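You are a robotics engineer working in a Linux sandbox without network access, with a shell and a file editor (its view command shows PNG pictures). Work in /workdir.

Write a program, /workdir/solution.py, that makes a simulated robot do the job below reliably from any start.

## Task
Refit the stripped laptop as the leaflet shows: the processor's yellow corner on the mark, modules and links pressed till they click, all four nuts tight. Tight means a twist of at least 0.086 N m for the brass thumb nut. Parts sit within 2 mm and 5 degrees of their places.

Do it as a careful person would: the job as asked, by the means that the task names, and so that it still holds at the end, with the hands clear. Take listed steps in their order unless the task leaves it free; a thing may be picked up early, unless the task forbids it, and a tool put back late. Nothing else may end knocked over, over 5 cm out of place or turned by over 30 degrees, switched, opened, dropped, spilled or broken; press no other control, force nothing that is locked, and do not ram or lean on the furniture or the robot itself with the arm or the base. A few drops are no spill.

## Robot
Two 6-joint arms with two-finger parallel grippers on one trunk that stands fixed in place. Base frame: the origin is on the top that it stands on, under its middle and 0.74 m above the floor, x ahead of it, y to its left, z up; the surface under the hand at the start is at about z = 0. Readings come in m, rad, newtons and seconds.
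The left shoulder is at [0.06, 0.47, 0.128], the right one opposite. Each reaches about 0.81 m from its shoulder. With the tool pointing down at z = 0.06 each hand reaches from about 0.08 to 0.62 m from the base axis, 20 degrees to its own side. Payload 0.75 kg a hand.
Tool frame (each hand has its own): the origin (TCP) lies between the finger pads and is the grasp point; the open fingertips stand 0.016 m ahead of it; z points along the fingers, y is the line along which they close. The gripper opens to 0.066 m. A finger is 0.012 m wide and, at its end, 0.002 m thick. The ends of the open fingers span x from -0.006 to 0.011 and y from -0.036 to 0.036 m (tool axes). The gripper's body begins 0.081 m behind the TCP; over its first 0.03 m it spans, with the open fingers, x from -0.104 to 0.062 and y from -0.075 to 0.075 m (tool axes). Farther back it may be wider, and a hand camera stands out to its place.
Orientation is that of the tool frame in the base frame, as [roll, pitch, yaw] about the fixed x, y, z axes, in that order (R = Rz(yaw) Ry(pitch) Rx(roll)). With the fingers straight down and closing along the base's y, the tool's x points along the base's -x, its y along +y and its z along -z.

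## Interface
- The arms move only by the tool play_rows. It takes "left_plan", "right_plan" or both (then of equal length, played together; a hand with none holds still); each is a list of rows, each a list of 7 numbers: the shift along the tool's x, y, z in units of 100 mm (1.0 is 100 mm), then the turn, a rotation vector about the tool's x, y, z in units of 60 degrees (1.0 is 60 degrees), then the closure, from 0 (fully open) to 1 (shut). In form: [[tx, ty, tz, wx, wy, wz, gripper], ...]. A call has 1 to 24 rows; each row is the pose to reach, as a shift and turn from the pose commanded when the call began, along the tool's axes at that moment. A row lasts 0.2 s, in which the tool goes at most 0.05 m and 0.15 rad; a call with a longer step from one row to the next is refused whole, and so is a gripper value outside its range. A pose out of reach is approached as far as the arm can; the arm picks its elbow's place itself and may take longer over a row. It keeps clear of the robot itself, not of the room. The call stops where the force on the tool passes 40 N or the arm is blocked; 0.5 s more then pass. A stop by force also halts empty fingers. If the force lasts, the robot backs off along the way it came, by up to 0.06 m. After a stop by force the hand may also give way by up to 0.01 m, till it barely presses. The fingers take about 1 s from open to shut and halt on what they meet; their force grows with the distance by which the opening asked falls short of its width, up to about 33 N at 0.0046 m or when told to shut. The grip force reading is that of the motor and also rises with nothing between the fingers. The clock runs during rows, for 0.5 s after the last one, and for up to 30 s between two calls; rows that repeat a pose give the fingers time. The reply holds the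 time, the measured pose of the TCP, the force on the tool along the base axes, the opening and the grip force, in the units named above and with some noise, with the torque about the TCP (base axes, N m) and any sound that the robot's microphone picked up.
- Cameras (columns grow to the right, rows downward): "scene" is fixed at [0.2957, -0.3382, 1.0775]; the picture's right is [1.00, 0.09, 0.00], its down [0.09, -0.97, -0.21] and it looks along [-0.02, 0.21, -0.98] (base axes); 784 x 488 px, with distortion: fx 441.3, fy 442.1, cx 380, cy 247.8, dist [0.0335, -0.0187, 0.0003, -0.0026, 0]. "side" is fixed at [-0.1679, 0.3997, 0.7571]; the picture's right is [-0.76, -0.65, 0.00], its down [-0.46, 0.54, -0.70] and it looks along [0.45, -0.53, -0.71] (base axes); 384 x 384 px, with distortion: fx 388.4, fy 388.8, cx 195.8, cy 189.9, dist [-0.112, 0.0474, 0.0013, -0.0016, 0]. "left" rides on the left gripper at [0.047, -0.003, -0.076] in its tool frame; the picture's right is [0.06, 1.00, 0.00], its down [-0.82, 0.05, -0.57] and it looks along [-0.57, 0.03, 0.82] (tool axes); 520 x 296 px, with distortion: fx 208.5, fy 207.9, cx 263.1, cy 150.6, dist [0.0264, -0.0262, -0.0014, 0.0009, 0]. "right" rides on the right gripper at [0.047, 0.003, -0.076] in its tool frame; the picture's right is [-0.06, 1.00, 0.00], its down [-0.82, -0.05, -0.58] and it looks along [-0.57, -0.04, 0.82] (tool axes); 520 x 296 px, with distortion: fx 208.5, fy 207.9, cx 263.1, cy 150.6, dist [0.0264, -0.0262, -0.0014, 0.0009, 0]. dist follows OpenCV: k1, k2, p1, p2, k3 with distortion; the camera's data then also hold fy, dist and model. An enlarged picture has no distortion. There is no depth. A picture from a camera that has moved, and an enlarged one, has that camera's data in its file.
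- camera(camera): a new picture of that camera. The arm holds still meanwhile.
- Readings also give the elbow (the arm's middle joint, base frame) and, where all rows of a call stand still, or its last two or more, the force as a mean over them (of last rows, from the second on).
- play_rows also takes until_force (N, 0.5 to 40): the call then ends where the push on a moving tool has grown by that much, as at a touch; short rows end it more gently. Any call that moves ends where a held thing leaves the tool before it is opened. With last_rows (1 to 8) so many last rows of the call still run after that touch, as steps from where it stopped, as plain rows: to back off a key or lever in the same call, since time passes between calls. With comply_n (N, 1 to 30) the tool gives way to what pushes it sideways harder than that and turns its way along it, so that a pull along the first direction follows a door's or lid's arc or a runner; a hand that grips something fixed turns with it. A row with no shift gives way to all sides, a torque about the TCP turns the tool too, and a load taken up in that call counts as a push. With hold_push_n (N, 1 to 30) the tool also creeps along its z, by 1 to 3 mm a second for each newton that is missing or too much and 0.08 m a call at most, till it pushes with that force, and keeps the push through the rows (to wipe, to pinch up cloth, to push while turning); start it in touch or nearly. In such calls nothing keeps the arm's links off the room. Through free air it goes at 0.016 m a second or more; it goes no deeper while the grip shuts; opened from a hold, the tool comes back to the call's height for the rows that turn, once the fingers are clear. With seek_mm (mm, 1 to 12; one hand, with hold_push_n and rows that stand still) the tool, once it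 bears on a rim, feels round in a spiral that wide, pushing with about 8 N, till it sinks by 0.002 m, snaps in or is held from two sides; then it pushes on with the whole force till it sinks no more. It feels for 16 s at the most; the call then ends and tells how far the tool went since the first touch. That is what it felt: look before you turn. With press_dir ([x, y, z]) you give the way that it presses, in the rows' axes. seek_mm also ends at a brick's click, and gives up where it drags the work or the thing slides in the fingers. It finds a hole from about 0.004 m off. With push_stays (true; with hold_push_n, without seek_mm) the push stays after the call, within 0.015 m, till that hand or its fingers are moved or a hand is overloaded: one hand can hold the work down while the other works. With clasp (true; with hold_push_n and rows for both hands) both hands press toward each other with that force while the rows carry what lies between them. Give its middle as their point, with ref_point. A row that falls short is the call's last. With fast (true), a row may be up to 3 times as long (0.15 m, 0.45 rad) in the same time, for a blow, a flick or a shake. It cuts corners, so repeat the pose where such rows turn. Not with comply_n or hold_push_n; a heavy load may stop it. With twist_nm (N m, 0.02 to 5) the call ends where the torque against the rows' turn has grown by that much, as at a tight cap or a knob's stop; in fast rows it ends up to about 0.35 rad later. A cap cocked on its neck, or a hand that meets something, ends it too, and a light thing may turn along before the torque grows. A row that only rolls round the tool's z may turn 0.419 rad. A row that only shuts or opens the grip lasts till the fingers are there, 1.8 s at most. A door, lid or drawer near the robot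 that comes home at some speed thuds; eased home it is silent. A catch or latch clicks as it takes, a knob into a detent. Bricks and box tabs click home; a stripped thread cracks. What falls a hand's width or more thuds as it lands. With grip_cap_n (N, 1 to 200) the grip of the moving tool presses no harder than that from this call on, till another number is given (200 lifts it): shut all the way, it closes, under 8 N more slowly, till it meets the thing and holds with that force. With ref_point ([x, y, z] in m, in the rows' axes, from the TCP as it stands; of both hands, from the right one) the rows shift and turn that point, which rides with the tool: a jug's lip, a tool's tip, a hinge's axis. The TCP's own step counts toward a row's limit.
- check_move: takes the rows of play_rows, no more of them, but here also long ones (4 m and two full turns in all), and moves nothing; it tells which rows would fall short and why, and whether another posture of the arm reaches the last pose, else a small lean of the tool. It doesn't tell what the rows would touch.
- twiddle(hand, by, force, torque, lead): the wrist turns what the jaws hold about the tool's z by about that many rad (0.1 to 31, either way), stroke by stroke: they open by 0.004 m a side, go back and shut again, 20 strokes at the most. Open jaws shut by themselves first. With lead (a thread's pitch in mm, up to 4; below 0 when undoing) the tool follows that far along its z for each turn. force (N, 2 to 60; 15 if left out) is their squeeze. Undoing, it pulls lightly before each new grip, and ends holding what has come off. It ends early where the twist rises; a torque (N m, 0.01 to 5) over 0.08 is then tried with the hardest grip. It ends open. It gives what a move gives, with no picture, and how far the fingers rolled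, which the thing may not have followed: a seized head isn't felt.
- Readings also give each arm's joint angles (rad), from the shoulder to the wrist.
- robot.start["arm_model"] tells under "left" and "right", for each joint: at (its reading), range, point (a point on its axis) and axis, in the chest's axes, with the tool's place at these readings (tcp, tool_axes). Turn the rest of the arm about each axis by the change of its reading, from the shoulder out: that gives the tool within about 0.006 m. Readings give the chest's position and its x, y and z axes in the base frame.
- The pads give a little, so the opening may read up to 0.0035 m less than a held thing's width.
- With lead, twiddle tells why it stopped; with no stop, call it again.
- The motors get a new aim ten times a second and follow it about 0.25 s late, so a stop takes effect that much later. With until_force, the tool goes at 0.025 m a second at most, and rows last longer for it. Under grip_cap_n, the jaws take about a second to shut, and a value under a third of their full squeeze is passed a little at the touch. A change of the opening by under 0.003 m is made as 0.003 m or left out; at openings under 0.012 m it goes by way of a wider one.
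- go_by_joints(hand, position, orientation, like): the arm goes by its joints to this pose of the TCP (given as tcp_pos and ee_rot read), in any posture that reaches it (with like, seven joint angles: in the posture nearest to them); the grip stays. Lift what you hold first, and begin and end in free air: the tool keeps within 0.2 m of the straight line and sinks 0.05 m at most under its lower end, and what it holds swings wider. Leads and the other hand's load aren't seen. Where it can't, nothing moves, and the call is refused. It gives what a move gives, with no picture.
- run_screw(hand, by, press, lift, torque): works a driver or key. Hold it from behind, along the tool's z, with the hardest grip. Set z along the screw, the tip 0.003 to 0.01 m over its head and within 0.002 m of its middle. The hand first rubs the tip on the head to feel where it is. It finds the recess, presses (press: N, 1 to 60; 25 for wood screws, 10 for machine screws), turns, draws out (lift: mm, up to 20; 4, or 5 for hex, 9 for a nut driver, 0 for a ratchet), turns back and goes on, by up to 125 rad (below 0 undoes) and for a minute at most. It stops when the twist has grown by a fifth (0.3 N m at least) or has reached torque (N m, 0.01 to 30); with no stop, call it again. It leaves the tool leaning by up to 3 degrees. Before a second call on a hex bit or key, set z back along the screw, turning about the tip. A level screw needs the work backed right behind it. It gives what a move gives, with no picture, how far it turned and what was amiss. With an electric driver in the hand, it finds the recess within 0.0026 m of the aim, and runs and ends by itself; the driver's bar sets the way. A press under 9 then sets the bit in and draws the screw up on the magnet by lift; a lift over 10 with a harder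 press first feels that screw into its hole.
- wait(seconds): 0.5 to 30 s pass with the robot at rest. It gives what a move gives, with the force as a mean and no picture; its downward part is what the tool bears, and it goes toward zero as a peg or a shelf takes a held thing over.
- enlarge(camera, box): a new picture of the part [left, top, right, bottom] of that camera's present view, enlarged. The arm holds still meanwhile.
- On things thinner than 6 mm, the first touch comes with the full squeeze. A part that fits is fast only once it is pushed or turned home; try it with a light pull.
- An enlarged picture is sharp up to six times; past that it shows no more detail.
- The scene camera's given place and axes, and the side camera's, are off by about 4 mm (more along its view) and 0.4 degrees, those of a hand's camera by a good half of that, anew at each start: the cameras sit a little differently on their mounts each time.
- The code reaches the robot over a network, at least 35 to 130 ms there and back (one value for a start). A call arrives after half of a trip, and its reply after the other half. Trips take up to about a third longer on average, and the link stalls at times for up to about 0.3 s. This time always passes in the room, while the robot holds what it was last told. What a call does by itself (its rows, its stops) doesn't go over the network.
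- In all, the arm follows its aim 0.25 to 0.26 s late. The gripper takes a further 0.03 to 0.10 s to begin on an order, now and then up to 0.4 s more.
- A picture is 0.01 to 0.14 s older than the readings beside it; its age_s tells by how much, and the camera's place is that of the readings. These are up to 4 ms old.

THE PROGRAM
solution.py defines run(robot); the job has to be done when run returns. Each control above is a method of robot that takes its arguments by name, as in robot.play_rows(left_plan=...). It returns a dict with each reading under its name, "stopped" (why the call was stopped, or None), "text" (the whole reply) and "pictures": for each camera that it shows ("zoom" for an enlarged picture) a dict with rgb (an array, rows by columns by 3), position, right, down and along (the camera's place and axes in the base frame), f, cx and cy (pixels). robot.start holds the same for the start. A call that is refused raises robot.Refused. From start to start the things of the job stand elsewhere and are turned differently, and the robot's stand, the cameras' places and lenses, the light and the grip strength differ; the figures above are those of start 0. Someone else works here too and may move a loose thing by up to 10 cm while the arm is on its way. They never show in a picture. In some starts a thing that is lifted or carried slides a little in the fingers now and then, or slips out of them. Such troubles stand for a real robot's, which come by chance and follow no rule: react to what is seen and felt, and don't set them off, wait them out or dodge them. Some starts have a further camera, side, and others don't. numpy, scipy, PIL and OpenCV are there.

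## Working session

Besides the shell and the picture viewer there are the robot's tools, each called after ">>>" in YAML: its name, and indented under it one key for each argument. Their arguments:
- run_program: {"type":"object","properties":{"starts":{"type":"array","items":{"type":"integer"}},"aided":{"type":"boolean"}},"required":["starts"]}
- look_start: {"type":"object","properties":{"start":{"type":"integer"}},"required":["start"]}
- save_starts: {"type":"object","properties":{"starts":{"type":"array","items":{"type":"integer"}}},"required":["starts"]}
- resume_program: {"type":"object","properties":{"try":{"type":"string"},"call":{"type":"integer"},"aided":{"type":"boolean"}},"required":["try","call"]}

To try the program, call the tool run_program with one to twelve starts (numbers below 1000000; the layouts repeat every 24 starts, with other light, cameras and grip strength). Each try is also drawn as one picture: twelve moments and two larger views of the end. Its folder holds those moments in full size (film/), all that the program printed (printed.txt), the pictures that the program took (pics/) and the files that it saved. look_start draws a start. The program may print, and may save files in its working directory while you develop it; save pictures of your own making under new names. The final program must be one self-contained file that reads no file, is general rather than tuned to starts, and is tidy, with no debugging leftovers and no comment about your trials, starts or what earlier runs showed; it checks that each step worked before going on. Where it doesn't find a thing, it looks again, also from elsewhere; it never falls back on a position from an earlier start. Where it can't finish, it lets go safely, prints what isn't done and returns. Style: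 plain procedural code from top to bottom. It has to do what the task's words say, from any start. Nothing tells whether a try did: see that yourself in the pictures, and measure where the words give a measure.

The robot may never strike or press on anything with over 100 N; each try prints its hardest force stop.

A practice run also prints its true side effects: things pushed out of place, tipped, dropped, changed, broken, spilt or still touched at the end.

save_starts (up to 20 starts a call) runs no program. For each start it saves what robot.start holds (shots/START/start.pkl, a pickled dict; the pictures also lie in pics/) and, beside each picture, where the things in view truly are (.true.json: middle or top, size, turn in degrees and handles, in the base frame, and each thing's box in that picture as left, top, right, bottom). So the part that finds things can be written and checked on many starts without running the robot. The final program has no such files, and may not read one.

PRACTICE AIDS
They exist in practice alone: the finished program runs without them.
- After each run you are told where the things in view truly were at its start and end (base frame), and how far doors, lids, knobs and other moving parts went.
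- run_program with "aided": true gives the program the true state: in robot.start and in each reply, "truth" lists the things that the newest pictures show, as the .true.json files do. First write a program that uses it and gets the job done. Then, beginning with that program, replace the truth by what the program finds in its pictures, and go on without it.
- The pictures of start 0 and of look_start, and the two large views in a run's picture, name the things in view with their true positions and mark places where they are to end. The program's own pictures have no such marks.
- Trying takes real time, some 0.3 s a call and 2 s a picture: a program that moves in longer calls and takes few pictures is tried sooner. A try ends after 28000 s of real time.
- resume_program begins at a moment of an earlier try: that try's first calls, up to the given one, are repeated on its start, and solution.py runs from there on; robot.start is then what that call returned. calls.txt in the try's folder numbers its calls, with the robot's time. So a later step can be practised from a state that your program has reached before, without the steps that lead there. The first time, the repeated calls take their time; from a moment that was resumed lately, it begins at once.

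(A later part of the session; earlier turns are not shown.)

```bash
cd /workdir && cat src/b_models.py dev/dbg.py
```

```text
# ------------------------------------------------------------------ what the things look like
# Lengths are in mm. u runs to the right and v away from the reader of the leaflet; a part's foot is at height 0.

GREY, DARK, BLACK, WHITE = (115, 116, 124), (58, 60, 64), (30, 30, 33), (200, 198, 195)
GREEN, RED, BLUE, YELLOW, COPPER = (38, 86, 62), (180, 52, 50), (45, 90, 160), (200, 165, 40), (145, 78, 38)
STEEL, BRASS = (140, 140, 150, 1), (180, 140, 50, 1)
FLOOR, BOARD, RIM, SOCKET, BOSS, NUT_FOOT, STUD_TIP = 17.0, 19.5, 21.9, 22.6, 26.6, 29.8, 36.6
SINK_STUDS, BATTERY_STUDS = [(33, 46), (-33, 46)], [(101, -70), (-101, -70)]


def decal(outline, height, colour, layer=1):
    return outline, height + 0.02 * layer, height + 0.02 * layer, colour


def ear(u, v, radius, hole, foot, top, colour):
    return [(disc(u, v, radius), foot, top, colour), decal(disc(u, v, hole), top, STEEL)]


def socket(outline, foot, colour):
    return [(outline, foot, SOCKET, BLACK), decal(outline, SOCKET, colour)]


def mat_prisms():
    return [(box(0, 46, 862, 333, 8), 0, 8, WHITE)]


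def laptop_prisms():
    outer, inner = box(0, 0, 329.8, 227.8, 8.5), box(0, 0, 324.1, 222.1, 5.8)
    board = [(84, 110), (-84, 110), (-84, 30), (-161, 30), (-161, -38), (-12, -38), (-12, -31), (96, -31), (96, 30),
             (84, 30)]
    prisms = [(outer, FLOOR, FLOOR, GREY), (np.r_[outer, outer[:1], inner[:1], inner[::-1]], FLOOR, RIM, DARK),
              (np.array(board), FLOOR, BOARD, GREEN), *socket(box(0, -23, 22, 12), BOARD, RED),
              *socket(box(89, 10, 12, 14), BOARD, YELLOW), *socket(box(120, -31, 30, 22), FLOOR, WHITE),
              *socket(box(0, 62, 37.5, 37.5), BOARD, WHITE)]
    for side in (-1, 1):
        prisms += [decal(disc(120 * side, 66, 27), FLOOR, DARK), decal(box(138 * side, -76, 34, 58, 3), FLOOR, DARK),
                   *socket(box(40 * side, 11, 68, 30), BOARD, WHITE), *socket(box(-119, 19 * side - 4, 78, 22), BOARD, WHITE)]
        prisms += [(box(u * side, 44, 7.8, 7.8, 1), BOARD, 22.4, (85, 85, 88)) for u in (54, 66)]
    for u, v in SINK_STUDS + BATTERY_STUDS:
        prisms += [(disc(u, v, 4), BOARD if v > 0 else FLOOR, BOSS, STEEL), (disc(u, v, 1.8), BOSS, 35.0, STEEL)]
    return prisms


def laptop_shape(prisms):
    """The laptop's model, without the inner edge of its rim: that is lost in a shadow whose border looks like it."""
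    model = shape(prisms, 1.5, (150, 155, 160))
    u, v, height = np.abs(model["points"].T) / MM
    keep = ~np.isclose(height, RIM) | (u > 162.5) | (v > 111.5)
    return dict(model, **{key: model[key][keep] for key in ("points", "ways", "faces", "drops")})


def speaker_prisms(side, mark):
    return [(box(0, 0, 33.7, 57.5, 2.6), 0, 12, DARK), decal(box(0, 26.5, 26, 2.8), 12, mark),
            decal(disc(0, -11.2, 14.6), 12, (85, 87, 82)), decal(disc(0, -11.2, 11.5), 12, (35, 35, 38, 1), 2),
            decal(disc(0, 16, 12.5, 8.8), 12, (35, 35, 38, 1)),
            *ear(8 * side, 33, 4.6, 2, 0, 3.1, mark), *ear(-21 * side, -24, 4.6, 2, 0, 3.1, mark)]


def fan_prisms():
    return [(np.r_[[(28, 31), (-28, 31)], disc(0, 0, 28, start=180)], 0, 12, STEEL), decal(disc(0, 0, 20), 12, BLACK),
            *ear(27, -22, 5, 2, 0, 3.1, (42, 42, 45)), *ear(-27, -22, 5, 2, 0, 3.1, (42, 42, 45))]


def port_prisms():
    return [(box(0, 0, 58, 34, 1.5), 0, 2.6, (85, 48, 135)), (box(-24, 0, 9, 14), 2.6, 5.4, YELLOW),
            (box(19, 9, 19.8, 14.3), 2.6, 9.8, STEEL), (box(19, -9, 19.8, 14.3), 2.6, 9.8, STEEL),
            *ear(13, 21, 4.8, 2, 0, 2.62, BRASS), *ear(-19, -21, 4.8, 2, 0, 2.62, BRASS)]


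def processor_prisms():
    corner = np.array([(0, 0), (7.4, 0), (0, 7.4)])
    return [(box(0, 0, 37.6, 37.6), 0, 1.3, GREEN), (box(0, 0, 29.9, 29.9, 2.5), 1.3, 4.3, STEEL),
            decal(corner - 18.4, 1.3, YELLOW), decal(corner - 14.05, 4.3, YELLOW)]


def sink_prisms():
    u = np.r_[22, np.linspace(32, 98, 13), 146]
    t = np.clip((u - 32) / 66, 0, 1)
    middle, slope = np.c_[u, 4 + 38 * t * t * (3 - 2 * t)], 38 * 6 * t * (1 - t) / 66
    aside = 4.5 * np.c_[-slope, np.ones(len(u))] / np.hypot(slope, 1)[:, None]
    pipe = np.r_[middle - aside, (middle + aside)[::-1]]
    prisms = [(box(0, 0, 44, 44, 2.8), 9.9, 12.3, COPPER), (box(0, 4, 43.6, 19.5, 2), 12.3, 18.6, (40, 41, 44)),
              (pipe, 12.3, 15.8, COPPER), ((pipe * [-1, 1])[::-1], 12.3, 15.8, COPPER)]
    for side in (-1, 1):
        prisms += [(box(119.5 * side, 42.5, 47.5, 9.6), 0, 12.2, BLACK), (box(25 * side, -16, 6, 8), 9.9, 12.35, STEEL),
                   *ear(33 * side, -16, 6.5, 2.4, 9.9, 12.4, STEEL)]
    return prisms


def radio_prisms():
    return [(box(0, 0, 30, 22), 0, 1.2, GREEN), decal(box(13, 0, 3.4, 18.7), 1.2, BRASS),
            (box(-2.2, 0, 23.9, 20.9, 1.2), 1.2, 4.9, WHITE), decal(box(-2.2, -3.9, 7.9, 7.9), 4.9, (100, 100, 100))]


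def drive_prisms():
    return [(box(0, 0, 78, 22), 0, 1.2, (38, 38, 40)), decal(box(37, 0, 3.3, 18.8), 1.2, BRASS),
            (box(-3, 0, 69.3, 22), 1.2, 8, (160, 92, 35)), decal(box(-3, 0, 44.1, 7.1), 8, WHITE)]


def memory_prisms():
    return [(box(0, 0, 68, 30), 0, 1.2, BLUE), decal(box(0, 13, 63, 3.4), 1.2, (130, 120, 110, 1)),
            (box(0, -2.3, 65.5, 24.8, 0.5), 1.2, 5.1, BLUE), decal(box(0, -2, 46, 11.1), 5.1, WHITE)]


def battery_prisms():
    prisms = [(box(0, 0, 183.2, 51.4, 1.8), 0, 13, (52, 52, 55)), decal(box(0, 0, 150.5, 40.3), 13, (175, 175, 172)),
              (box(0, 32, 22, 10), 1.6, 5.5, RED)]
    for side in (-1, 1):
        prisms += [(box(94.5 * side, 0, 7, 9.8), 10.1, 12.9, (52, 52, 55)),
                   *ear(101 * side, 0, 6.5, 2.4, 10.1, 12.95, (52, 52, 55))]
    return prisms


def red_link_prisms():
    """With the O and the stems of its print POWER, which tells its ends apart."""
    return [(box(0, 0, 22, 25, 1.4), 0, 8, RED), decal(disc(0, -4.3, 1.8), 8, WHITE), decal(disc(0, -4.3, 1), 8, RED, 2),
            *[decal(box(0, v, 3.6, 0.85), 8, WHITE) for v in (-9.1, 3, 6.5)]]


def yellow_link_prisms():
    """With the O and the stems of its print PORTS."""
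    return [(box(0, 0, 28, 14, 1.4), 0, 8, YELLOW), decal(disc(-4.2, 0, 2.2), 8, BLACK), decal(disc(-4.2, 0, 1.4), 8, YELLOW, 2),
            *[decal(box(u, 0, 0.85, 4.3), 8, BLACK) for u in (-9.95, -0.8, 4.8)]]


def nut_prisms():
    return [(disc(0, 0, 7.5), 0, 9, BRASS), decal(disc(0, 0, 2.3), 9, (50, 45, 35))]


def lying_nut(view, place):
    """A nut on its side as this view shows it: its silhouette, and its nearer face with the hole."""
    near = 1 if carry(inverse(place), view["pose"][:3, 3])[0] > 0 else -1
    far, face, hole = [np.c_[np.full(48, u * near), disc(0, 7.3, radius)][::near]
                       for u, radius in ((-4.5, 7.5), (4.5, 7.5), (4.5, 2.3))]
    rims = np.r_[far, face]
    hull = cv2.convexHull(project(view, carry(place, rims * MM)).astype(np.float32), clockwise=True, returnPoints=False)
    return shape([decal(rims[hull[:, 0]], 0, BRASS), decal(face, 0, BRASS, 2), decal(hole, 0, (50, 45, 35, 1), 3)], 0.6)


def fingertips(opening):
    """The outline of the fingers as the hand camera sees it, before a brighter ground, in the tool's frame."""
    right = np.array([(15.0, 20.4, -24), (7.1, 2.5, 16), (7.5, 0, 16), (-2.7, 0, 16), (-17.3, 4.1, -24), (-10, 30, -24)])
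    right = right + [0, opening / MM / 2, 0]
    return shape([(box(0, 0, 2000, 2000) @ np.eye(2, 3) + [0, 0, 100], -0.01, -0.01, GREY), (right, 0, 0, BLACK),
                  (right[::-1] * [1, -1, 1], 0, 0, BLACK)], 0.4)


# Points in the tool's frame: what a finger hides from the hand camera, its tip, and the gripper's body.
FINGER_BULK = [MM * np.array([(-2.9, -0.2, 16.2), (7.8, -0.2, 16.2), (7.6, 2.7, 16.2), (-17.5, 3.7, -24), (15.5, 21, -24)]),
               MM * np.array([(-17.5, 3.7, -24), (10, 10, -6), (7, 48, -8), (-2, 68, -14), (-36, 110, -62), (-33, 2, -60)])]
FINGERTIP = MM * np.array([(x + spread * up, y + 0.45 * up * (y > 0), 16 - up) for up in (0, 6, 14)
                           for x, spread in ((-2.7, -0.36), (2.5, 0), (7.5, 0.2)) for y in (0, 2.2)])
GRIPPER_BODY = MM * np.array([(-104, 30, -95), (-104, -30, -95), (-104, 30, -135), (-104, -30, -135), (20, 75, -81),
                              (20, -75, -81), (-20, 75, -81), (-20, -75, -81), (64, 20, -76), (64, -20, -76),
                              (64, 0, -110), (0, 0, 16)])


def kind_of(prisms, seats, grips, entry, alike=(180,), pivot=(0, 0, 0), clicks=False):
    """seats: (u, v, height) in the laptop. entry: how far above its seat the part meets its pins or guides.
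    grips: (u, v, lowest and highest height of the fingertips, whether they close along u, width).
    alike: the turns about pivot after which it looks much the same."""
    return {"prisms": prisms, "model": shape(prisms, 0.6), "sole": shape([(prisms[0][0], 0, 0, GREY)], 50),
            "seats": seats, "grips": grips, "entry": entry * MM,
            "alike": np.radians(alike), "pivot": np.multiply(pivot, MM), "clicks": clicks}


def all_kinds():
    speaker_grips = [(0, v, 4, 8, True, 33.7) for v in (0, -8, 10)]
    kinds = {
        "blue speaker": kind_of(speaker_prisms(-1, BLUE), [(-138, -76, FLOOR)], speaker_grips + [(4, 0, 6, 8, False, 57.5)], 8.3),
        "red speaker": kind_of(speaker_prisms(1, RED), [(138, -76, FLOOR)], speaker_grips + [(-4, 0, 6, 8, False, 57.5)], 8.3),
        "fan": kind_of(fan_prisms(), [(-120, 66, FLOOR), (120, 66, FLOOR)],
                       [(0, 6, 4, 8, True, 56), (0, 1.5, 6, 8, False, 59)], 8.3, (90, 180, 270)),
        "port board": kind_of(port_prisms(), [(129, 10, FLOOR)], [(24, 0, 3.8, 6, False, 32.3)], 8.3),
        "processor": kind_of(processor_prisms(), [(0, 62, SOCKET)],
                             [(0, 0, 2.3, 2.5, along_u, 29.9) for along_u in (True, False)], 3, (90, 180, 270)),
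        "heat sink": kind_of(sink_prisms(), [(0, 62, FLOOR)], [(0, 4, 13.8, 15, False, 19.5)], 10, ()),
        "radio card": kind_of(radio_prisms(), [(120, -31, SOCKET)], [(-4, 0, 2.1, 2.4, False, 20.9)], 3,
                              pivot=(-2.2, 0, 0), clicks=True),
        "drive": kind_of(drive_prisms(), [(-119, 15, SOCKET), (-119, -23, SOCKET)],
                         [(u, 0, 2.5, 4.5, False, 22) for u in (-2, -15, 12)], 3, pivot=(-3, 0, 0), clicks=True),
        "memory module": kind_of(memory_prisms(), [(-40, 11, SOCKET), (40, 11, SOCKET)],
                                 [(u, -2.3, 2.3, 2.6, False, 24.8) for u in (0, -14, 14)], 3, pivot=(0, -2.2, 0), clicks=True),
        "battery": kind_of(battery_prisms(), [(0, -70, FLOOR)], [(0, 0, 7, 9, False, 51.4)], 10),
        "red link": kind_of(red_link_prisms(), [(0, -29, SOCKET)],
                            [(0, 0, 2.5, 4.5, True, 22), (0, 0, 2.5, 4.5, False, 25)], 3, (90, 180, 270), clicks=True),
        "yellow link": kind_of(yellow_link_prisms(), [(96, 10, SOCKET)],
                               [(0, 0, 2.5, 4.5, False, 14), (0, 0, 2.5, 4.5, True, 28)], 3, clicks=True),
        "nut": kind_of(nut_prisms(), [(u, v, STUD_TIP) for u, v in SINK_STUDS + BATTERY_STUDS],
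                       [(0, 0, 3, 5.5, False, 15)], 0, ()),
        "toppled nut": kind_of([(box(0, 0, 9, 14), 3, 12, BRASS)], [],
                               [(u, 0, 4.5, 6, False, 15) for u in (0, -2, 2)] + [(0, 0, 6, 11, True, 9)], 0, (45, 90, 135))}
    kinds["toppled nut"]["model"]["as seen"] = lying_nut
    for name, kind in kinds.items():
        kind.update(name=name.replace("toppled ", ""), round=name == "nut", toppled=name == "toppled nut")
    return kinds


# ================= development wrapper (never in the final file)
import time, pickle, os, traceback
from PIL import Image
np.set_printoptions(precision=1, suppress=True, linewidth=200)
_LOG = open("log.txt", "w"); _S = {"keys": set(), "n": 0, "t": 0.0, "truth": None, "depth": 0, "pic": 0, "cell": None}
_NAME = {'blue marked speaker':'blue speaker','red marked speaker':'red speaker','blower fan':'fan','purple port board':'port board','copper heat sink':'heat sink','solid state drive':'drive','flat battery':'battery','brass thumb nut':'nut'}
def log(*a):
    print(f"{_S['n']:4d} {_S['t']:6.0f}", " " * _S["depth"], *a, file=_LOG, flush=True)
def _p(T):
    L = inverse(_S["cell"]["laptop"]) @ T if _S["cell"] and "laptop" in _S["cell"] else T
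    return f"[{L[0,3]/MM:.1f} {L[1,3]/MM:.1f} {L[2,3]/MM:.1f} h{heading(L)/DEG:.1f} t{tilt_of(L)/DEG:.1f}]"
def _g(g):
    return f"{g[:3]/MM}{g[3:]/DEG}"
class _Proxy:
    def __init__(s, r): s.r = r; s.start = r.start; s.Refused = r.Refused; _S["keys"] |= set(r.start)
    def __getattr__(s, name):
        def call(**k):
            _S["n"] += 1
            rep = getattr(s.r, name)(**k)
            _S["t"] = rep.get("time", _S["t"]); _S["truth"] = rep.get("truth", _S["truth"]); _S["rep"] = rep
            odd = {key: v for key, v in rep.items() if key not in _S["keys"] and "mean" not in key and "joints allow" not in key and key not in ("truth", "stops so far", "every row is in reach")}
            if name == "twiddle": log("twiddle", k, rep["text"][:1500].replace("\n", " | "))
            elif rep.get("stopped") or (odd and name != "enlarge"): log("REPLY", name, rep.get("stopped"), str(odd)[:400])
            return rep
        return call
def _overlay(view, model, T, covers=()):
    im = view["rgb"].clip(0, 255).astype("u1").copy()
    model = model["as seen"](view, T) if "as seen" in model else model
    m = edge_matches(view, model, T, covers, 3)
    if m is not None:
        off, w, _ = edge_terms(m, T, 0.8)
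        for p, ww, w0 in zip(m["spot"], w, m["weight"]):
            cv2.circle(im, tuple(int(x) for x in p * 16), 10, (0, 255, 0) if ww > 0.4 * w0 else (255, 0, 255), -1, cv2.LINE_AA, 4)
    return im
def _save(tag, view, model=None, T=None, covers=(), **extra):
    _S["pic"] += 1; f = f"d{_S['pic']:03d}_{tag}"
    if SAVE:
        Image.fromarray(_overlay(view, model, T, covers) if model else view["rgb"].clip(0, 255).astype("u1")).save(f + ".jpg", quality=90)
    if SAVE > 1:
        pickle.dump(dict(view={k: (v.clip(0, 255).astype("u1") if k == "rgb" else v) for k, v in view.items()}, T=T, **extra), open(f + ".pkl", "wb"))
    return f
def _wrap(name, after=None, before=None):
    if name not in globals(): return
    inner = globals()[name]
    def outer(*a, **k):
        pre = before(*a, **k) if before else None
        t0 = time.process_time(); _S["depth"] += 1; _S.setdefault("stack", []).append(name)
        try: r = inner(*a, **k)
        finally: _S["depth"] -= 1; _S["stack"].pop()
        if after:
            try: after(r, pre, time.process_time() - t0, *a, **k)
            except Exception: log("dbg error", traceback.format_exc()[-300:])
        return r
    globals()[name] = outer
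def _kind(model):
    return next((n for n, k in _S["cell"]["kinds"].items() if k["model"] is model), "other").replace(" ", "")
def _truth(name, T):
    best = None
    for t in (_S["truth"] or {}).get("things", []) if isinstance(_S["truth"], dict) else (_S["truth"] or []):
        if _NAME.get(t["name"], t["name"]) == name:
            d = np.array(t["centre"]) - T[:3, 3]
            if best is None or norm(d) < norm(best[0]): best = d, t
    return "" if best is None else f"truth {np.array(best[1]['centre'])/MM} z{best[1].get('foot_top_z')} yaw {best[1].get('yaw')} tilt {best[1].get('tilt')}"
def _a_match(r, pre, dt, views, model, guess, doubt, search, covers=(), prior=None):
    if not {"recognise", "sightings", "find_laptop"} & set(_S["stack"]):
        log("match", _kind(model), _p(r[0]), f"s{r[1]:.2f}", "d", _g(gap(guess, r[0])), _save(_kind(model), views[-1], model, r[0], covers, guess=guess))
def _a_rec(r, pre, dt, views, kind, guess, search, covers=()):
    if not {"sightings", "survey"} & set(_S["stack"]):
        log("recognise", _kind(kind["model"]), _p(r[0]), f"s{r[1]:.2f}", "d", _g(gap(guess, r[0])), _save("r" + _kind(kind["model"]), views[-1], kind["model"], r[0], covers, guess=guess))
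def _b_learn(arm, view, *a, **k): return true_tool(arm, view["q"]) @ TIP
def _a_learn(r, pre, dt, arm, view, model, place=None, covers=()):
    T = true_tool(arm, view["q"]) if place is None else place
    share = fit([view], model, T, [1e-6] * 6, 0, covers)[1]
    log("learn", arm["hand"], r, f"share {share:.2f}", "tip moved", _g(gap(pre, true_tool(arm, view["q"]) @ TIP)), _save("learn", view, model, T, covers, cov=[(_kind(m), t) for m, t in covers], nprisms=len(_S["cell"]["prisms"]), errors=arm["errors"], hand=arm["hand"]))
def _a_plan(r, pre, dt, cell, thing, seat):
    log("plan", thing["kind"]["name"], _p(thing["pose"]), r and f"{r['arm']['hand']} lean {r['lean']/DEG:.0f} cost {r['cost']:.1f} final {r['final']} open {r['opening']/MM:.0f} hold {r['hold'][:3,3]/MM} goal {_p(r['goal'])}", f"{dt:.0f}s")
def _tip(arm, target):
    return f"off {(true_tool(arm) @ TIP - target @ TIP)[:3, 3] / MM} rot {gap(target, true_tool(arm))[3:] / DEG} F {arm['force']}"
def _a_survey(r, pre, dt, cell, view, *a):
    log("survey", f"{dt:.0f}s", _save("survey", view, args=a, cell=pickle.dumps({k: cell[k] for k in ("laptop", "prisms", "rests")}), loose=[(_kind(t["kind"]["model"]), t["pose"]) for t in cell["loose"]], fitted=[(_kind(t["kind"]["model"]), t["pose"]) for t in cell["fitted"]]), " ".join(f"{_kind(t['kind']['model'])[:8]}{s:.2f}" for t, s in sorted(cell["sightings"], key=by_score)[::-1][:3]))
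def _a_adopt(r, pre, dt, cell, least):
    for t in cell["loose"][pre:]: log("   adopt", _kind(t["kind"]["model"]), _p(t["pose"]), [round(float(s), 2) for o, s in cell["sightings"] if o is t])
_wrap("adopt", _a_adopt, lambda cell, *a: len(cell["loose"]))
_wrap("search", lambda r, p, dt, cell, *names: log("search ->", not missing(cell, *names), f"{dt:.0f}s"))
def _b_fit(cell, name, number):
    log("=====", name, number); _S["cell"] = cell
    _dump(cell)
def _dump(cell):
    hook = cell["kinds"]["toppled nut"]["model"].pop("as seen")
    pickle.dump({k: v for k, v in cell.items() if k != "robot"}, open(f"cell{_S['n']}.pkl", "wb"))
    cell["kinds"]["toppled nut"]["model"]["as seen"] = hook
def _load(robot, path):
    cell = pickle.load(open("/workdir/runs/" + path, "rb")); cell["robot"] = robot; _S["cell"] = cell
    _S["n"] = int(path.split("cell")[1][:-4]); fresh = all_kinds()
    for name, kind in cell["kinds"].items(): kind.update(fresh[name])
    cell.setdefault("sightings", [])
    return cell
def _a_fit(r, pre, dt, cell, name, number):
    t = cell["fitted"][-1] if r else None
    log("RESULT", name, number, r, t and _p(t["pose"]), t and _truth(name, t["pose"]))
def _b_park(cell, *a, **k): _S["cell"] = cell
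_wrap("park", lambda r, p, dt, cell, arm, *a, **k: log("park", arm["hand"]), _b_park)
_wrap("match", _a_match); _wrap("recognise", _a_rec); _wrap("sightings"); _wrap("learn", _a_learn, _b_learn); _wrap("plan", _a_plan)
_wrap("find_laptop", lambda r, p, dt, cell: log("laptop", cell["laptop"][:3, 3] / MM, heading(cell["laptop"]) / DEG, f"{dt:.0f}s"))
_wrap("survey", _a_survey, lambda cell, *a: len(cell["loose"])); _wrap("fit_part", _a_fit, _b_fit)
_wrap("calibrate", lambda r, p, dt, cell, arm: log("calibrated", r, arm["errors"] * 1000))
def _b_target(cell, arm, target, *a, **k): _S["target"] = target; return _S["n"]
_wrap("steer", lambda r, p, dt, cell, arm, target, *a, **k: log("steer", r, _S["n"] - p, _tip(arm, target)), _b_target)
_wrap("lower", lambda r, p, dt, cell, arm, target, *a, **k: log("lower", _S["n"] - p, _tip(arm, target)), _b_target)
_FINE = open("fine.txt", "w"); _PLAYS = []
def _a_play(r, pre, dt, cell, arm, aims, *a, **k):
    _PLAYS.append((_S["n"], _S["t"], arm["hand"], list(_S["stack"]), pre[0], pre[1], np.array(aims), arm["q"], arm["force"], r))
    if {"steer", "lower", "push"} & set(_S["stack"]):
        print(_S["n"], _S["stack"][-1], arm["hand"][0], len(aims), _tip(arm, _S["target"]), "dcmd", (aims[-1] - pre[0] - pre[1]) * 1000, "dq", (arm["q"] - pre[0]) * 1000, "lead", arm["lead"] * 1000, file=_FINE, flush=True)
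_wrap("play", _a_play, lambda cell, arm, *a, **k: (arm["q"], arm["lead"]))
_wrap("push", lambda r, p, dt, cell, arm, force, *a, **k: log("push", force, r, _tip(arm, _S["target"]), cell["heard"]))
_wrap("travel", lambda r, p, dt, cell, arm, tool: log("travel", r, _tip(arm, tool)))
_wrap("set_opening", lambda r, p, dt, cell, arm, o, *a, **k: log("opening", f"{o/MM:.1f} -> {arm['opening']/MM:.1f} grip {_S['rep'].get(arm['hand'] + '_finger_force')}"))
for _n in ("spot", "take", "put", "tighten", "thread_on", "withstands_pull", "grip_anew", "put_back", "grip"):
    _wrap(_n, lambda r, p, dt, *a, _n=_n, **k: log(_n, "->", r))
_wrap("inspect", lambda r, p, dt, *a, **k: log("inspect ->", r / [MM, MM, DEG, DEG]))
_wrap("settle", lambda r, p, dt, cell, thing, seat, fitted, doubt: log("settle", fitted, doubt))
def _b_wring(*a): _S["tw"] = []
_wrap("wring", lambda r, p, dt, cell, arm, seat: log("wring ->", r, " ".join(f"{100*t:.0f}" for t in _S["tw"]), _st(cell, arm), cell["heard"]), _b_wring)
def _a_stroke(r, p, dt, cell, arm, seat, angle, **k):
    if "wring" in _S["stack"]:
        _S["tw"].append(arm["twist"]); print(_S["n"], "wring", r, _st(cell, arm), file=_FINE, flush=True)
    else: log("stroke", f"{angle:.2f}", r and r[:90], _st(cell, arm), cell["heard"])
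def _st(cell, arm): return f"q6 {arm['q'][5]:.3f} twist {arm['twist']} tip {(inverse(cell['laptop']) @ true_tool(arm) @ TIP @ pose([2.4*MM,0,0]))[:3, 3] / MM} lead {arm['lead'] * 1000} F {arm['force']} {arm['opening']/MM:.1f}"
_wrap("stroke", _a_stroke)
_run = run
def run(robot):
    try: _run(_Proxy(robot))
    except BaseException:
        log(traceback.format_exc()); print("CRASH")
    finally: pickle.dump(_PLAYS, open("plays.pkl", "wb"))
    log("END")
START = int(os.getcwd().split("start")[-1].split("/")[0]) if "start" in os.getcwd() else -1
SAVE = 2
```

```bash
cd /workdir && cat src/a_vision.py
```

```text
from contextlib import suppress

import cv2
import numpy as np
from scipy import fft
from scipy.spatial.transform import Rotation

MM = 0.001
DEG = np.pi / 180


# ------------------------------------------------------------------ poses

def pose(place=(0, 0, 0), turn=(0, 0, 0)):
    """A 4 x 4 pose from a place and a rotation vector or matrix."""
    out = np.eye(4)
    turn = np.asarray(turn, float)
    out[:3, :3] = turn if turn.ndim == 2 else cv2.Rodrigues(turn)[0]
    out[:3, 3] = place
    return out


def inverse(a):
    return pose(-a[:3, :3].T @ a[:3, 3], a[:3, :3].T)


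def carry(a, points):
    return np.asarray(points, float) @ a[:3, :3].T + a[:3, 3]


def turn_of(a):
    return Rotation.from_matrix(a[:3, :3]).as_rotvec()


def gap(a, b):
    """Shift and turn that lead from pose a to pose b, in a's axes."""
    between = inverse(a) @ b
    return np.r_[between[:3, 3], turn_of(between)]


def heading(a):
    return np.arctan2(a[1, 0] - a[0, 1], a[0, 0] + a[1, 1])


def tilt_of(a):
    return np.arccos(np.clip(a[2, 2], -1, 1))


def norm(v):
    return float(np.linalg.norm(v))


# ------------------------------------------------------------------ shapes

def box(u, v, wide, deep, corner=0.0):
    """Outline of a rectangle, with round corners if asked."""
    arc = np.linspace(0, np.pi / 2, 4) if corner else np.zeros(1)
    points = []
    for k, (a, b) in enumerate([(1, 1), (-1, 1), (-1, -1), (1, -1)]):
        middle = np.array([u + a * (wide / 2 - corner), v + b * (deep / 2 - corner)])
        points += [middle + corner * np.array([np.cos(t), np.sin(t)]) for t in arc + k * np.pi / 2]
    return np.array(points)


def disc(u, v, radius, deep=None, start=0, end=360):
    """Outline of a circle or ellipse, or a stretch of it."""
    t = np.radians(np.arange(start, min(end + 1, start + 360), 7.5))
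    return np.c_[u + radius * np.cos(t), v + (deep or radius) * np.sin(t)]


def shape(prisms, spacing=1.0, ground=(135, 140, 150, 1)):
    """A model from (outline, foot, top, colour) prisms in mm, with points spaced along its edges.

    A colour with a fourth number is that of a shiny face or an unknown ground, which may look like anything."""
    walls, samples, colours = [], [], []
    for k, (outline, foot, top, colour) in enumerate(sorted(prisms, key=lambda p: p[2])):
        ring = np.pad(np.r_[outline, outline[:1]], [(0, 0), (0, 3 - len(outline[0]))]).astype(float)
        run = np.r_[0, np.cumsum(np.linalg.norm(np.diff(ring, axis=0), axis=1))]
        count = max(6, round(run[-1] / spacing))
        along = (np.arange(count) + 0.5) * run[-1] / count
        side = np.searchsorted(run, along) - 1
        way = (ring[side + 1] - ring[side]) / (run[side + 1] - run[side])[:, None]
        spot = ring[side] + way * (along - run[side])[:, None]
        for level, face in [(top, 2 * k)] + [(foot, 2 * k + 1)] * int(top > foot):
            samples.append(np.c_[(spot + [0, 0, level]) * MM, way, np.full((count, 2), [face, (top - foot) * MM])])
        cuts = np.unique(np.r_[run[:-1], np.arange(0, run[-1] - 1, 20.0)])
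        fine = np.array([np.interp(cuts, run, axis) for axis in ring.T]).T
        onward = np.roll(fine, -1, axis=0)
        walls.append(np.stack([fine + [0, 0, top], onward + [0, 0, top], onward + [0, 0, foot], fine + [0, 0, foot]], 1))
        colours += [colour, [0.55 * c for c in colour]]
    colours.append(ground)
    samples, ends, walls = np.vstack(samples), np.cumsum([len(wall) for wall in walls]), np.vstack(walls) * MM
    return {"walls": walls, "runs": list(zip(np.r_[0, ends[:-1]], ends)), "low": walls.min(axis=(0, 1)),
            "high": walls.max(axis=(0, 1)), "points": samples[:, :3], "ways": samples[:, 3:6],
            "faces": samples[:, 6].astype(int), "drops": samples[:, 7:], "colours": np.array([c[:3] for c in colours], float),
            "shiny": np.array([len(c) > 3 for c in colours])}


# ------------------------------------------------------------------ pictures

def as_view(picture):
    """A picture without distortion, with its camera's pose."""
    axes = np.array([picture["right"], picture["down"], picture["along"]], float).T
    return {"rgb": np.asarray(picture["rgb"], np.float32), "f": float(picture["f"]),
            "centre": np.array([picture["cx"], picture["cy"]], float) - 0.5,
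            "pose": pose(picture["position"], Rotation.from_matrix(axes).as_matrix())}


def shrunk(view, times):
    if times <= 1:
        return view
    rgb = view["rgb"][:view["rgb"].shape[0] // times * times, :view["rgb"].shape[1] // times * times]
    rgb = cv2.resize(rgb, None, fx=1 / times, fy=1 / times, interpolation=cv2.INTER_AREA)
    return dict(view, rgb=rgb, f=view["f"] / times, centre=(view["centre"] + 0.5) / times - 0.5)


def pixels(view, seen):
    """Pixels of points given in the camera's frame."""
    return seen[..., :2] / np.maximum(seen[..., 2:], 0.004) * view["f"] + view["centre"]


def project(view, points):
    return pixels(view, carry(inverse(view["pose"]), points))


def sample(image, where, outside=0):
    where = np.asarray(where, np.float32)
    return cv2.remap(image, where[..., 0], where[..., 1], cv2.INTER_LINEAR, borderValue=outside)


def fill(canvas, outlines, value):
    cv2.fillPoly(canvas, (outlines * 16 + 0.5).astype(np.int32), value, shift=4)


def paint(view, model, place, canvas=None, value=None):
    """Which face of the model each pixel shows (-1: none); with value, its silhouette in that value."""
    if canvas is None:
        canvas = np.full(view["rgb"].shape[:2], -1, np.int16)
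    seen = carry(inverse(view["pose"]) @ place, model["walls"])
    walls = np.clip(pixels(view, seen), -8000, 8000)
    along, drop = walls[:, 1] - walls[:, 0], walls[:, 3] - walls[:, 0]
    facing = along[:, 0] * drop[:, 1] > along[:, 1] * drop[:, 0]
    shown = (seen[:, 0, 2] > 0.004) & (walls.max(axis=1) > -200).all(axis=1)
    for k, (first, last) in enumerate(model["runs"]):
        if shown[first:last].any():
            if facing[first:last].any():
                fill(canvas, walls[first:last][facing[first:last]], 2 * k + 1 if value is None else value)
            fill(canvas, walls[None, first:last, 0], 2 * k if value is None else value)
    return canvas


def hidden_pixels(view, covers):
    """Where the fingers, or the given (model, pose) pairs, are in the way."""
    hidden = np.zeros(view["rgb"].shape[:2], np.int16)
    for other, other_place in covers:
        paint(view, other, other_place, hidden, 1)
    for points in view.get("blind", ()):
        fill(hidden, cv2.convexHull(pixels(view, points).astype(np.float32))[None, :, 0], 1)
    return cv2.dilate(hidden, np.ones((7, 7), np.uint8)) > 0


def visible_edges(view, model, place, covers):
    """The model's edge points that the view should show, with the faces on both sides of each."""
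    faces = paint(view, model, place)
    faces[hidden_pixels(view, covers)] = -2
    seen_from = inverse(view["pose"]) @ place
    seen = carry(seen_from, model["points"])
    spot = pixels(view, seen)
    way = pixels(view, seen + 1e-4 * model["ways"] @ seen_from[:3, :3].T) - spot
    out = np.c_[-way[:, 1], way[:, 0]] / (np.linalg.norm(way, axis=1, keepdims=True) + 1e-12)
    keep = np.flatnonzero((seen[:, 2] > 0.02) & (spot > 4).all(axis=1)
                          & (spot < np.array(faces.shape[::-1]) - 5).all(axis=1))

    def face_at(offset):
        at = np.round(spot[keep] + offset * out[keep]).astype(int)
        return faces[at[:, 1], at[:, 0]]

    own = model["faces"][keep]
    top = own - own % 2
    wall = np.einsum("mi,mi->m", pixels(view, seen - model["drops"] * seen_from[:3, 2]) - spot, out)[keep]
    inner, outer, beyond = face_at(-1.7), face_at(1.7), face_at(3.0)
    good = np.where(own == top, (wall < 0.3) | (wall > 3), wall >= 0.3) & ((inner == own) | (inner == top))
    good &= (outer != own) & (outer != top) & (outer != -2) & (beyond != -2)
    return keep[good], spot[keep[good]], out[keep[good]], inner[good], outer[good]


def edge_matches(view, model, place, covers, reach):
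    """For each visible edge point: where across the edge the picture has steps, and how well each suits."""
    index, spot, out, inner, outer = visible_edges(view, model, place, covers)
    colours = np.log(model["colours"] + 12)
    step = colours[inner] - colours[outer]
    size = np.linalg.norm(step, axis=1)
    known = ~model["shiny"][inner] & ~model["shiny"][outer]
    use = np.flatnonzero(~known | (size > 0.3))
    use = use[np.linspace(0, len(use) - 1, min(len(use), 900)).astype(int)]
    if len(use) < 6:
        return None
    index, spot, out, inner, outer, step, size, known = [a[use] for a in (index, spot, out, inner, outer, step, size, known)]
    offsets = np.arange(-reach - 2, reach + 2.1, 0.5)
    line = spot[:, None] + offsets[None, :, None] * out[:, None]
    aside = np.c_[-out[:, 1], out[:, 0]][:, None]
    profile = sum(sample(view["rgb"], line + k * aside) for k in (-1, 0, 1)) / 3
    inside = ((line >= 0) & (line <= np.array(view["rgb"].shape[1::-1]) - 1)).all(axis=2)
    slope = np.linalg.norm(profile[:, 1:-3] + profile[:, :-4] - profile[:, 3:-1] - profile[:, 4:], axis=2)
    before, here, after = slope[:, 1:-3], slope[:, 2:-2], slope[:, 3:-1]
    peak = (here > before) & (here >= after) & inside[:, :-8] & inside[:, 8:]
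    shift = offsets[4:-4] + 0.25 * (after - before) / np.maximum(2 * here - before - after, 1e-6) * peak
    found = np.log(profile[:, :-8] + 12) - np.log(profile[:, 8:] + 12)
    strength = np.linalg.norm(found, axis=2)
    agree = np.einsum("mlc,mc->ml", found, step / (size[:, None] + 1e-9)) / (strength + 1e-9)
    wanted = np.where(known, np.clip(0.45 * size, 0.15, 1.0), 0.35)[:, None]
    suits = np.clip(strength / wanted - 0.25, 0, 1) * np.where(known[:, None], np.clip(agree, 0, 1) ** 3, 0.8) * peak
    weight = np.where(inner % 2 == 1, 0.3, np.where(outer == inner + 1, 0.5, 1.0))
    return {"view": view, "index": index, "points": model["points"][index], "spot": spot, "out": out,
            "shift": shift, "suits": suits, "weight": weight}


def edge_terms(match, place, spread):
    """Residuals in pixels, their weights and their derivatives by a shift and turn in the model's axes."""
    view = match["view"]
    seen_from = inverse(view["pose"]) @ place
    seen = carry(seen_from, match["points"])
    moved = np.einsum("mi,mi->m", pixels(view, seen) - match["spot"], match["out"])
    off = match["shift"] - moved[:, None]
    score = match["suits"] / (1 + (off / spread) ** 2) ** 2
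    best = (np.arange(len(off)), score.argmax(axis=1))
    pull = np.c_[match["out"], -np.einsum("mi,mi->m", match["out"], seen[:, :2]) / seen[:, 2]] * view["f"] / seen[:, 2:]
    pull = pull @ seen_from[:3, :3]
    return off[best], score[best] * match["weight"], np.c_[pull, np.cross(match["points"], pull)]


def fit(views, model, guess, doubt, search, covers=(), prior=None):
    """Fit the model's edges to the views.

    doubt: how far the pose may be from prior (else from guess), as shifts and turns in the model's axes,
    or as their covariance.
    search: how far (m) an edge may lie from where the guess puts it.
    Returns the pose, the share of the edges that were found, and the pose's information matrix."""
    place, prior = guess, guess if prior is None else prior
    stiffness = np.linalg.inv(doubt if np.ndim(doubt) == 2 else np.diag(np.square(doubt)))
    share, knowledge = 0.0, np.zeros((6, 6))
    for reach_m in [search / 2.2 ** k for k in range(4) if search / 2.2 ** k > 0.5 * MM] + [0.0, 0.0]:
        matches = []
        for view in views:
            distance = max(0.08, min(view["pose"][2, 3] / 0.8, norm(view["pose"][:3, 3] - place[:3, 3])))
            reach = max(2.5, reach_m * view["f"] / distance)
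            times = int(np.ceil(reach / 9))
            match = edge_matches(shrunk(view, times), model, place, covers, np.ceil(reach / times))
            if match:
                matches.append((match, reach / times))
        if not matches:
            return guess, 0.0, np.zeros((6, 6))
        for narrowing in (1.0, 0.7, 0.5, 0.35, 0.25, 0.25):
            knowledge, drive, hits, total = np.zeros((6, 6)), np.zeros(6), 0.0, 0.0
            for match, reach in matches:
                spread = max(0.8, reach * narrowing)
                off, weight, slope = edge_terms(match, place, spread)
                hits += (np.minimum(2 * weight, match["weight"])).sum()
                total += match["weight"].sum()
                weight = weight / spread ** 2 * min(1.0, 300 / len(off))
                knowledge += slope.T @ (slope * weight[:, None])
                drive += slope.T @ (off * weight)
            change = np.linalg.solve(knowledge + stiffness, drive + stiffness @ gap(place, prior))
            place = place @ pose(change[:3], change[3:])
            share = hits / (total + 10)
    return place, share, knowledge


def plan_view(view, middle, reach, grain):
    """The view as seen on the level plane through middle, up to reach (x, y) from it, at grain metres a pixel."""
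    half = np.ceil(np.asarray(reach) / grain).astype(int)
    eye = view["pose"][:3, 3]
    plan = {"pose": pose(eye, np.diag([1.0, -1.0, -1.0])), "f": (eye[2] - middle[2]) / grain,
            "centre": half + (eye[:2] - middle[:2]) * [1, -1] / grain}
    columns, rows = np.meshgrid(np.arange(-half[0], half[0] + 1), np.arange(-half[1], half[1] + 1))
    plan["ground"] = middle + np.stack([columns, -rows, 0 * rows], axis=-1) * grain
    source = shrunk(view, int(grain * view["f"] / norm(eye - middle)))
    where = project(source, plan["ground"])
    plan["rgb"] = sample(source["rgb"], where)
    plan["shown"] = ((where > 0) & (where < np.array(source["rgb"].shape[1::-1]) - 1)).all(axis=2)
    return plan


def tints(rgb):
    """Two hue channels and a weak brightness channel."""
    red, green, blue = np.moveaxis(np.log(np.asarray(rgb, np.float32) + 15), -1, 0)
    return np.stack([red - green, blue - green, (red + green + blue) * 0.17], axis=-1)


def ridges(rgb):
    """The direction of edges as a doubled angle, with a strength that saturates."""
    logs = np.log(rgb + 15)
    across, down = cv2.Sobel(logs, -1, 1, 0, scale=1 / 4), cv2.Sobel(logs, -1, 0, 1, scale=1 / 4)
    doubled = np.stack([(across ** 2 - down ** 2).sum(axis=2), 2 * (across * down).sum(axis=2)], axis=-1)
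    return doubled / (np.linalg.norm(doubled, axis=2, keepdims=True) + 0.12)


def likely_places(view, model, rest, reach, turns, count, fineness):
    """Poses near rest, turned about the vertical, at which the view looks like the model; the likeliest first."""
    size = model["high"] - model["low"]
    grain = max(norm(size[:2]) / fineness, 0.7 * MM)
    corners = carry(pose(turn=rest[:3, :3]), [model["low"], model["high"]])
    middle = rest[:3, 3] + [0, 0, corners[:, 2].max()]
    half = int(0.5 * (norm(size) + 2 * norm((model["high"] + model["low"])[:2] / 2)) / grain) + 2
    plan = plan_view(view, middle, np.asarray(reach) * np.ones(2) + half * grain, grain)
    if not plan["shown"].any():
        return []
    shown = cv2.erode(plan["shown"].astype(np.uint8), np.ones((3, 3), np.uint8))[..., None]
    tint, padded = tints(plan["rgb"]), [fft.next_fast_len(length, True) for length in shown.shape[:2]]
    spectrum = fft.rfft2(np.dstack([ridges(plan["rgb"]) * shown, tint, (tint ** 2).sum(axis=2)]), padded, (0, 1))
    offset = plan["centre"] - np.array(shown.shape[1::-1]) // 2 + half
    stamp = {"pose": plan["pose"], "f": plan["f"] * 2, "centre": offset * 2 + 0.5, "rgb": np.zeros((4 * half + 2,) * 2)}
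    palette = model["colours"].astype(np.float32)
    best, best_turn = -9.0, 0.0
    for turn in turns:
        faces = paint(stamp, model, pose(rest[:3, 3], Rotation.from_rotvec([0, 0, turn]).as_matrix() @ rest[:3, :3]))
        rgb = cv2.resize(palette[faces], None, fx=0.5, fy=0.5, interpolation=cv2.INTER_AREA)
        body = cv2.resize((faces >= 0).astype(np.float32), None, fx=0.5, fy=0.5, interpolation=cv2.INTER_AREA) ** 4
        body = (body / body.sum())[..., None]
        outline, wanted = ridges(rgb), tints(rgb)
        template = np.dstack([outline / np.linalg.norm(outline, axis=2).sum(), -2 * wanted * body, body])
        product = np.add.reduceat(spectrum * fft.rfft2(template, padded, (0, 1)).conj(), [0, 2], axis=2)
        sums = fft.irfft2(product, padded, (0, 1))[:len(shown) - 2 * half, :shown.shape[1] - 2 * half]
        score = sums[..., 0] - 0.8 * np.sqrt(np.maximum(sums[..., 1] + (wanted ** 2 * body).sum(), 0) + 0.03)
        best, best_turn = np.maximum(score, best), np.where(score > best, turn, best_turn)
    best[shown[half:-half, half:-half, 0] == 0] = -9.0
    places = []
    while len(places) < count and best.max() > -0.3:
        row, column = np.unravel_index(best.argmax(), best.shape)
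        turn = Rotation.from_rotvec([0, 0, best_turn[row, column]]).as_matrix()
        at = np.r_[plan["ground"][row + half, column + half, :2], rest[2, 3]]
        places.append((pose(at, turn @ rest[:3, :3]), float(best.max())))
        cv2.circle(best, (int(column), int(row)), max(2, int(0.7 * size[:2].min() / grain)), -9.0, -1)
    return places
```

```bash
cd /workdir && cat dev/t53.py dev/t70.py dev/s.py; cat /tmp/ed.py; ls runs | tail -30; df -h /workdir | tail -1
```

```text
exec(open("/workdir/dev/t21.py").read().split("if __name__")[0])
for r in sys.argv[1:]:
    cell=cellof(r,sorted(int(f.split("cell")[1][:-4]) for f in glob.glob(rundir(r)+"/cell*.pkl"))[0])
    n=int(sorted(glob.glob(rundir(r)+"/d*survey.pkl"))[0].split("/d")[-1][:3]); v=ld(r,n)["view"]
    st=int(r.split(":")[1])%24; ref=mkcell(st)
    cell["kinds"]=K; cell["loose"]=[]; cell["mirages"]=[]; cell["fitted"]=[]
    cell["sightings"]=[]
    t=time.time(); survey(cell,v,carry(cell["laptop"], [0, 0.015, 0.009]), (0.32, 0.53),4); SC={t['pose'].tobytes():s for t,s in cell['sightings']}; out=[f'{time.time()-t:.0f}s']
    for t in cell["loose"]:
        L=inverse(cell["laptop"])@t["pose"]; d=min([norm((inverse(ref["laptop"])@o["pose"]-L)[:2,3]) for o in ref["loose"] if o["kind"]["name"]==t["kind"]["name"]]+[9])
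        out.append(("T" if t["kind"]["toppled"] else "")+t["kind"]["name"][:4]+f"{SC[t['pose'].tobytes()]:.2f}"+(f"!!({L[0,3]/MM:.0f},{L[1,3]/MM:.0f})" if d>0.02 and not t['kind']['round'] else ""))
    print(r,len(out)-1,*out,flush=True)
    print("     others:",*[("T" if t["kind"]["toppled"] else "")+t["kind"]["name"][:5]+f"{s:.2f}@"+next((o["kind"]["name"][:5] for o in cell["loose"] if overlap(t,o)),str((gap(cell["laptop"],t["pose"])[:2]/MM).round())) for t,s in sorted(cell["sightings"],key=by_score)[::-1] if s>0.35 and t['kind']['name']=='nut' and not looks_like_brass(cell,t) and not any(t is o for o in cell["loose"])],flush=True)
exec(open("/workdir/dev/lib.py").read())
import re
K=all_kinds()
for d in sorted(glob.glob("/workdir/runs/027_start*")):
    L=open(d+"/log.txt").read().split("\n"); r="27:"+d.split("start")[1]; last=None
    for i,l in enumerate(L):
        m=re.search(r"match (redlink|yellowlink) \[.*?\] s(-?[\d.]+) d .* d(\d+)_",l)
        if m and l.split()[0]!=last:
            last=l.split()[0]; D=ld(r,m[3]); model=K[m[1].replace("link"," link")]["model"]; g0=D["guess"]
            nxt=" ".join(L[i+1:i+3]); st="insp" if "inspect" in nxt else "take" if "opening" in L[i+1] else "hold"
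            if st=="hold":
                a=match([D["view"]],model,g0,[1*MM,1*MM,.4*MM,.02,.02,.02],.003); b=match([D["view"]],model,g0,[.005]*3+[.15]*3,.01)
                print(r,m[3],m[1][:3],st,m[2],f"| {a[1]:.2f}",g(gap(g0,a[0])),f"| {b[1]:.2f}",g(gap(g0,b[0])))
            else:
                a=match([D["view"]],model,g0,[.003]*3+[.04]*3,.004); print(r,m[3],m[1][:3],st,m[2],f"| {a[1]:.2f}",g(gap(D["T"],a[0])))
import sys,glob,re,collections
# s.py RUN... : per part summary
rows=collections.OrderedDict()
for r in sys.argv[1:]:
  for d in sorted(glob.glob(f"/workdir/runs/{int(r):03d}_start*"), key=lambda d:int(d.split("start")[-1].split("_")[0])):
    L=open(d+"/log.txt").read().split("\n"); cur=None
    for l in L:
        m=re.match(r"\s*(\d+)\s+(\d+)\s+(.*)",l)
        if not m: continue
        n,t,x=int(m[1]),int(m[2]),m[3]
        if x.startswith("====="): cur=dict(name=x[6:],t=t,n=n,plan=0,take=0,takeF=0,hold=0,push=0,spotF=0,fmax=0)
        elif cur:
            if x.startswith("take ->"): cur["take" if "True" in x else "takeF"]+=1
            if x.startswith("spot -> False"): cur["spotF"]+=1
            if x.startswith("lower"): cur["hold"]+=1
            if x.startswith("push") and not x.startswith("push -"): cur["push"]+=1
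            f=re.search(r"F \[\s*(\S+)\s+(\S+)\s+(\S+?)\s*\]",x)
            if f: cur["fmax"]=max(cur["fmax"],float(f[3]))
            if x.startswith("RESULT"):
                p=re.search(r"\[[^\]]*\]",x)
                rows.setdefault(cur["name"],[]).append(f"{d.split('/')[-1].replace('_start',':'):9s}{'OK ' if ' True' in x else 'BAD'} {p[0] if p else '':36s} {t-cur['t']:4d}s n{cur['n']:<5d} take {cur['take']}/{cur['takeF']} spotF {cur['spotF']} lower {cur['hold']} push {cur['push']} F{cur['fmax']:.0f}")
for k,v in rows.items():
    print(k)
    for x in v: print("   ",x)
def sub(path, a, b):
    s = open(path).read()
    assert s.count(a) == 1, (path, s.count(a), a[:60])
    open(path, "w").write(s.replace(a, b))
024_start0
024_start14
024_start2
024_start3
025_start0
025_start1
025_start2
025_start4
025_start5
025_start6
025_start8
025_start9
026_start0
027_start26
027_start28
027_start31
027_start32
027_start33
027_start34
027_start35
027_start36
027_start37
027_start39
027_start45
027_start46
028_start26
028_start32
028_start33
028_start34
028_start46
/dev/vda        252G   20G   62G  24% /
```

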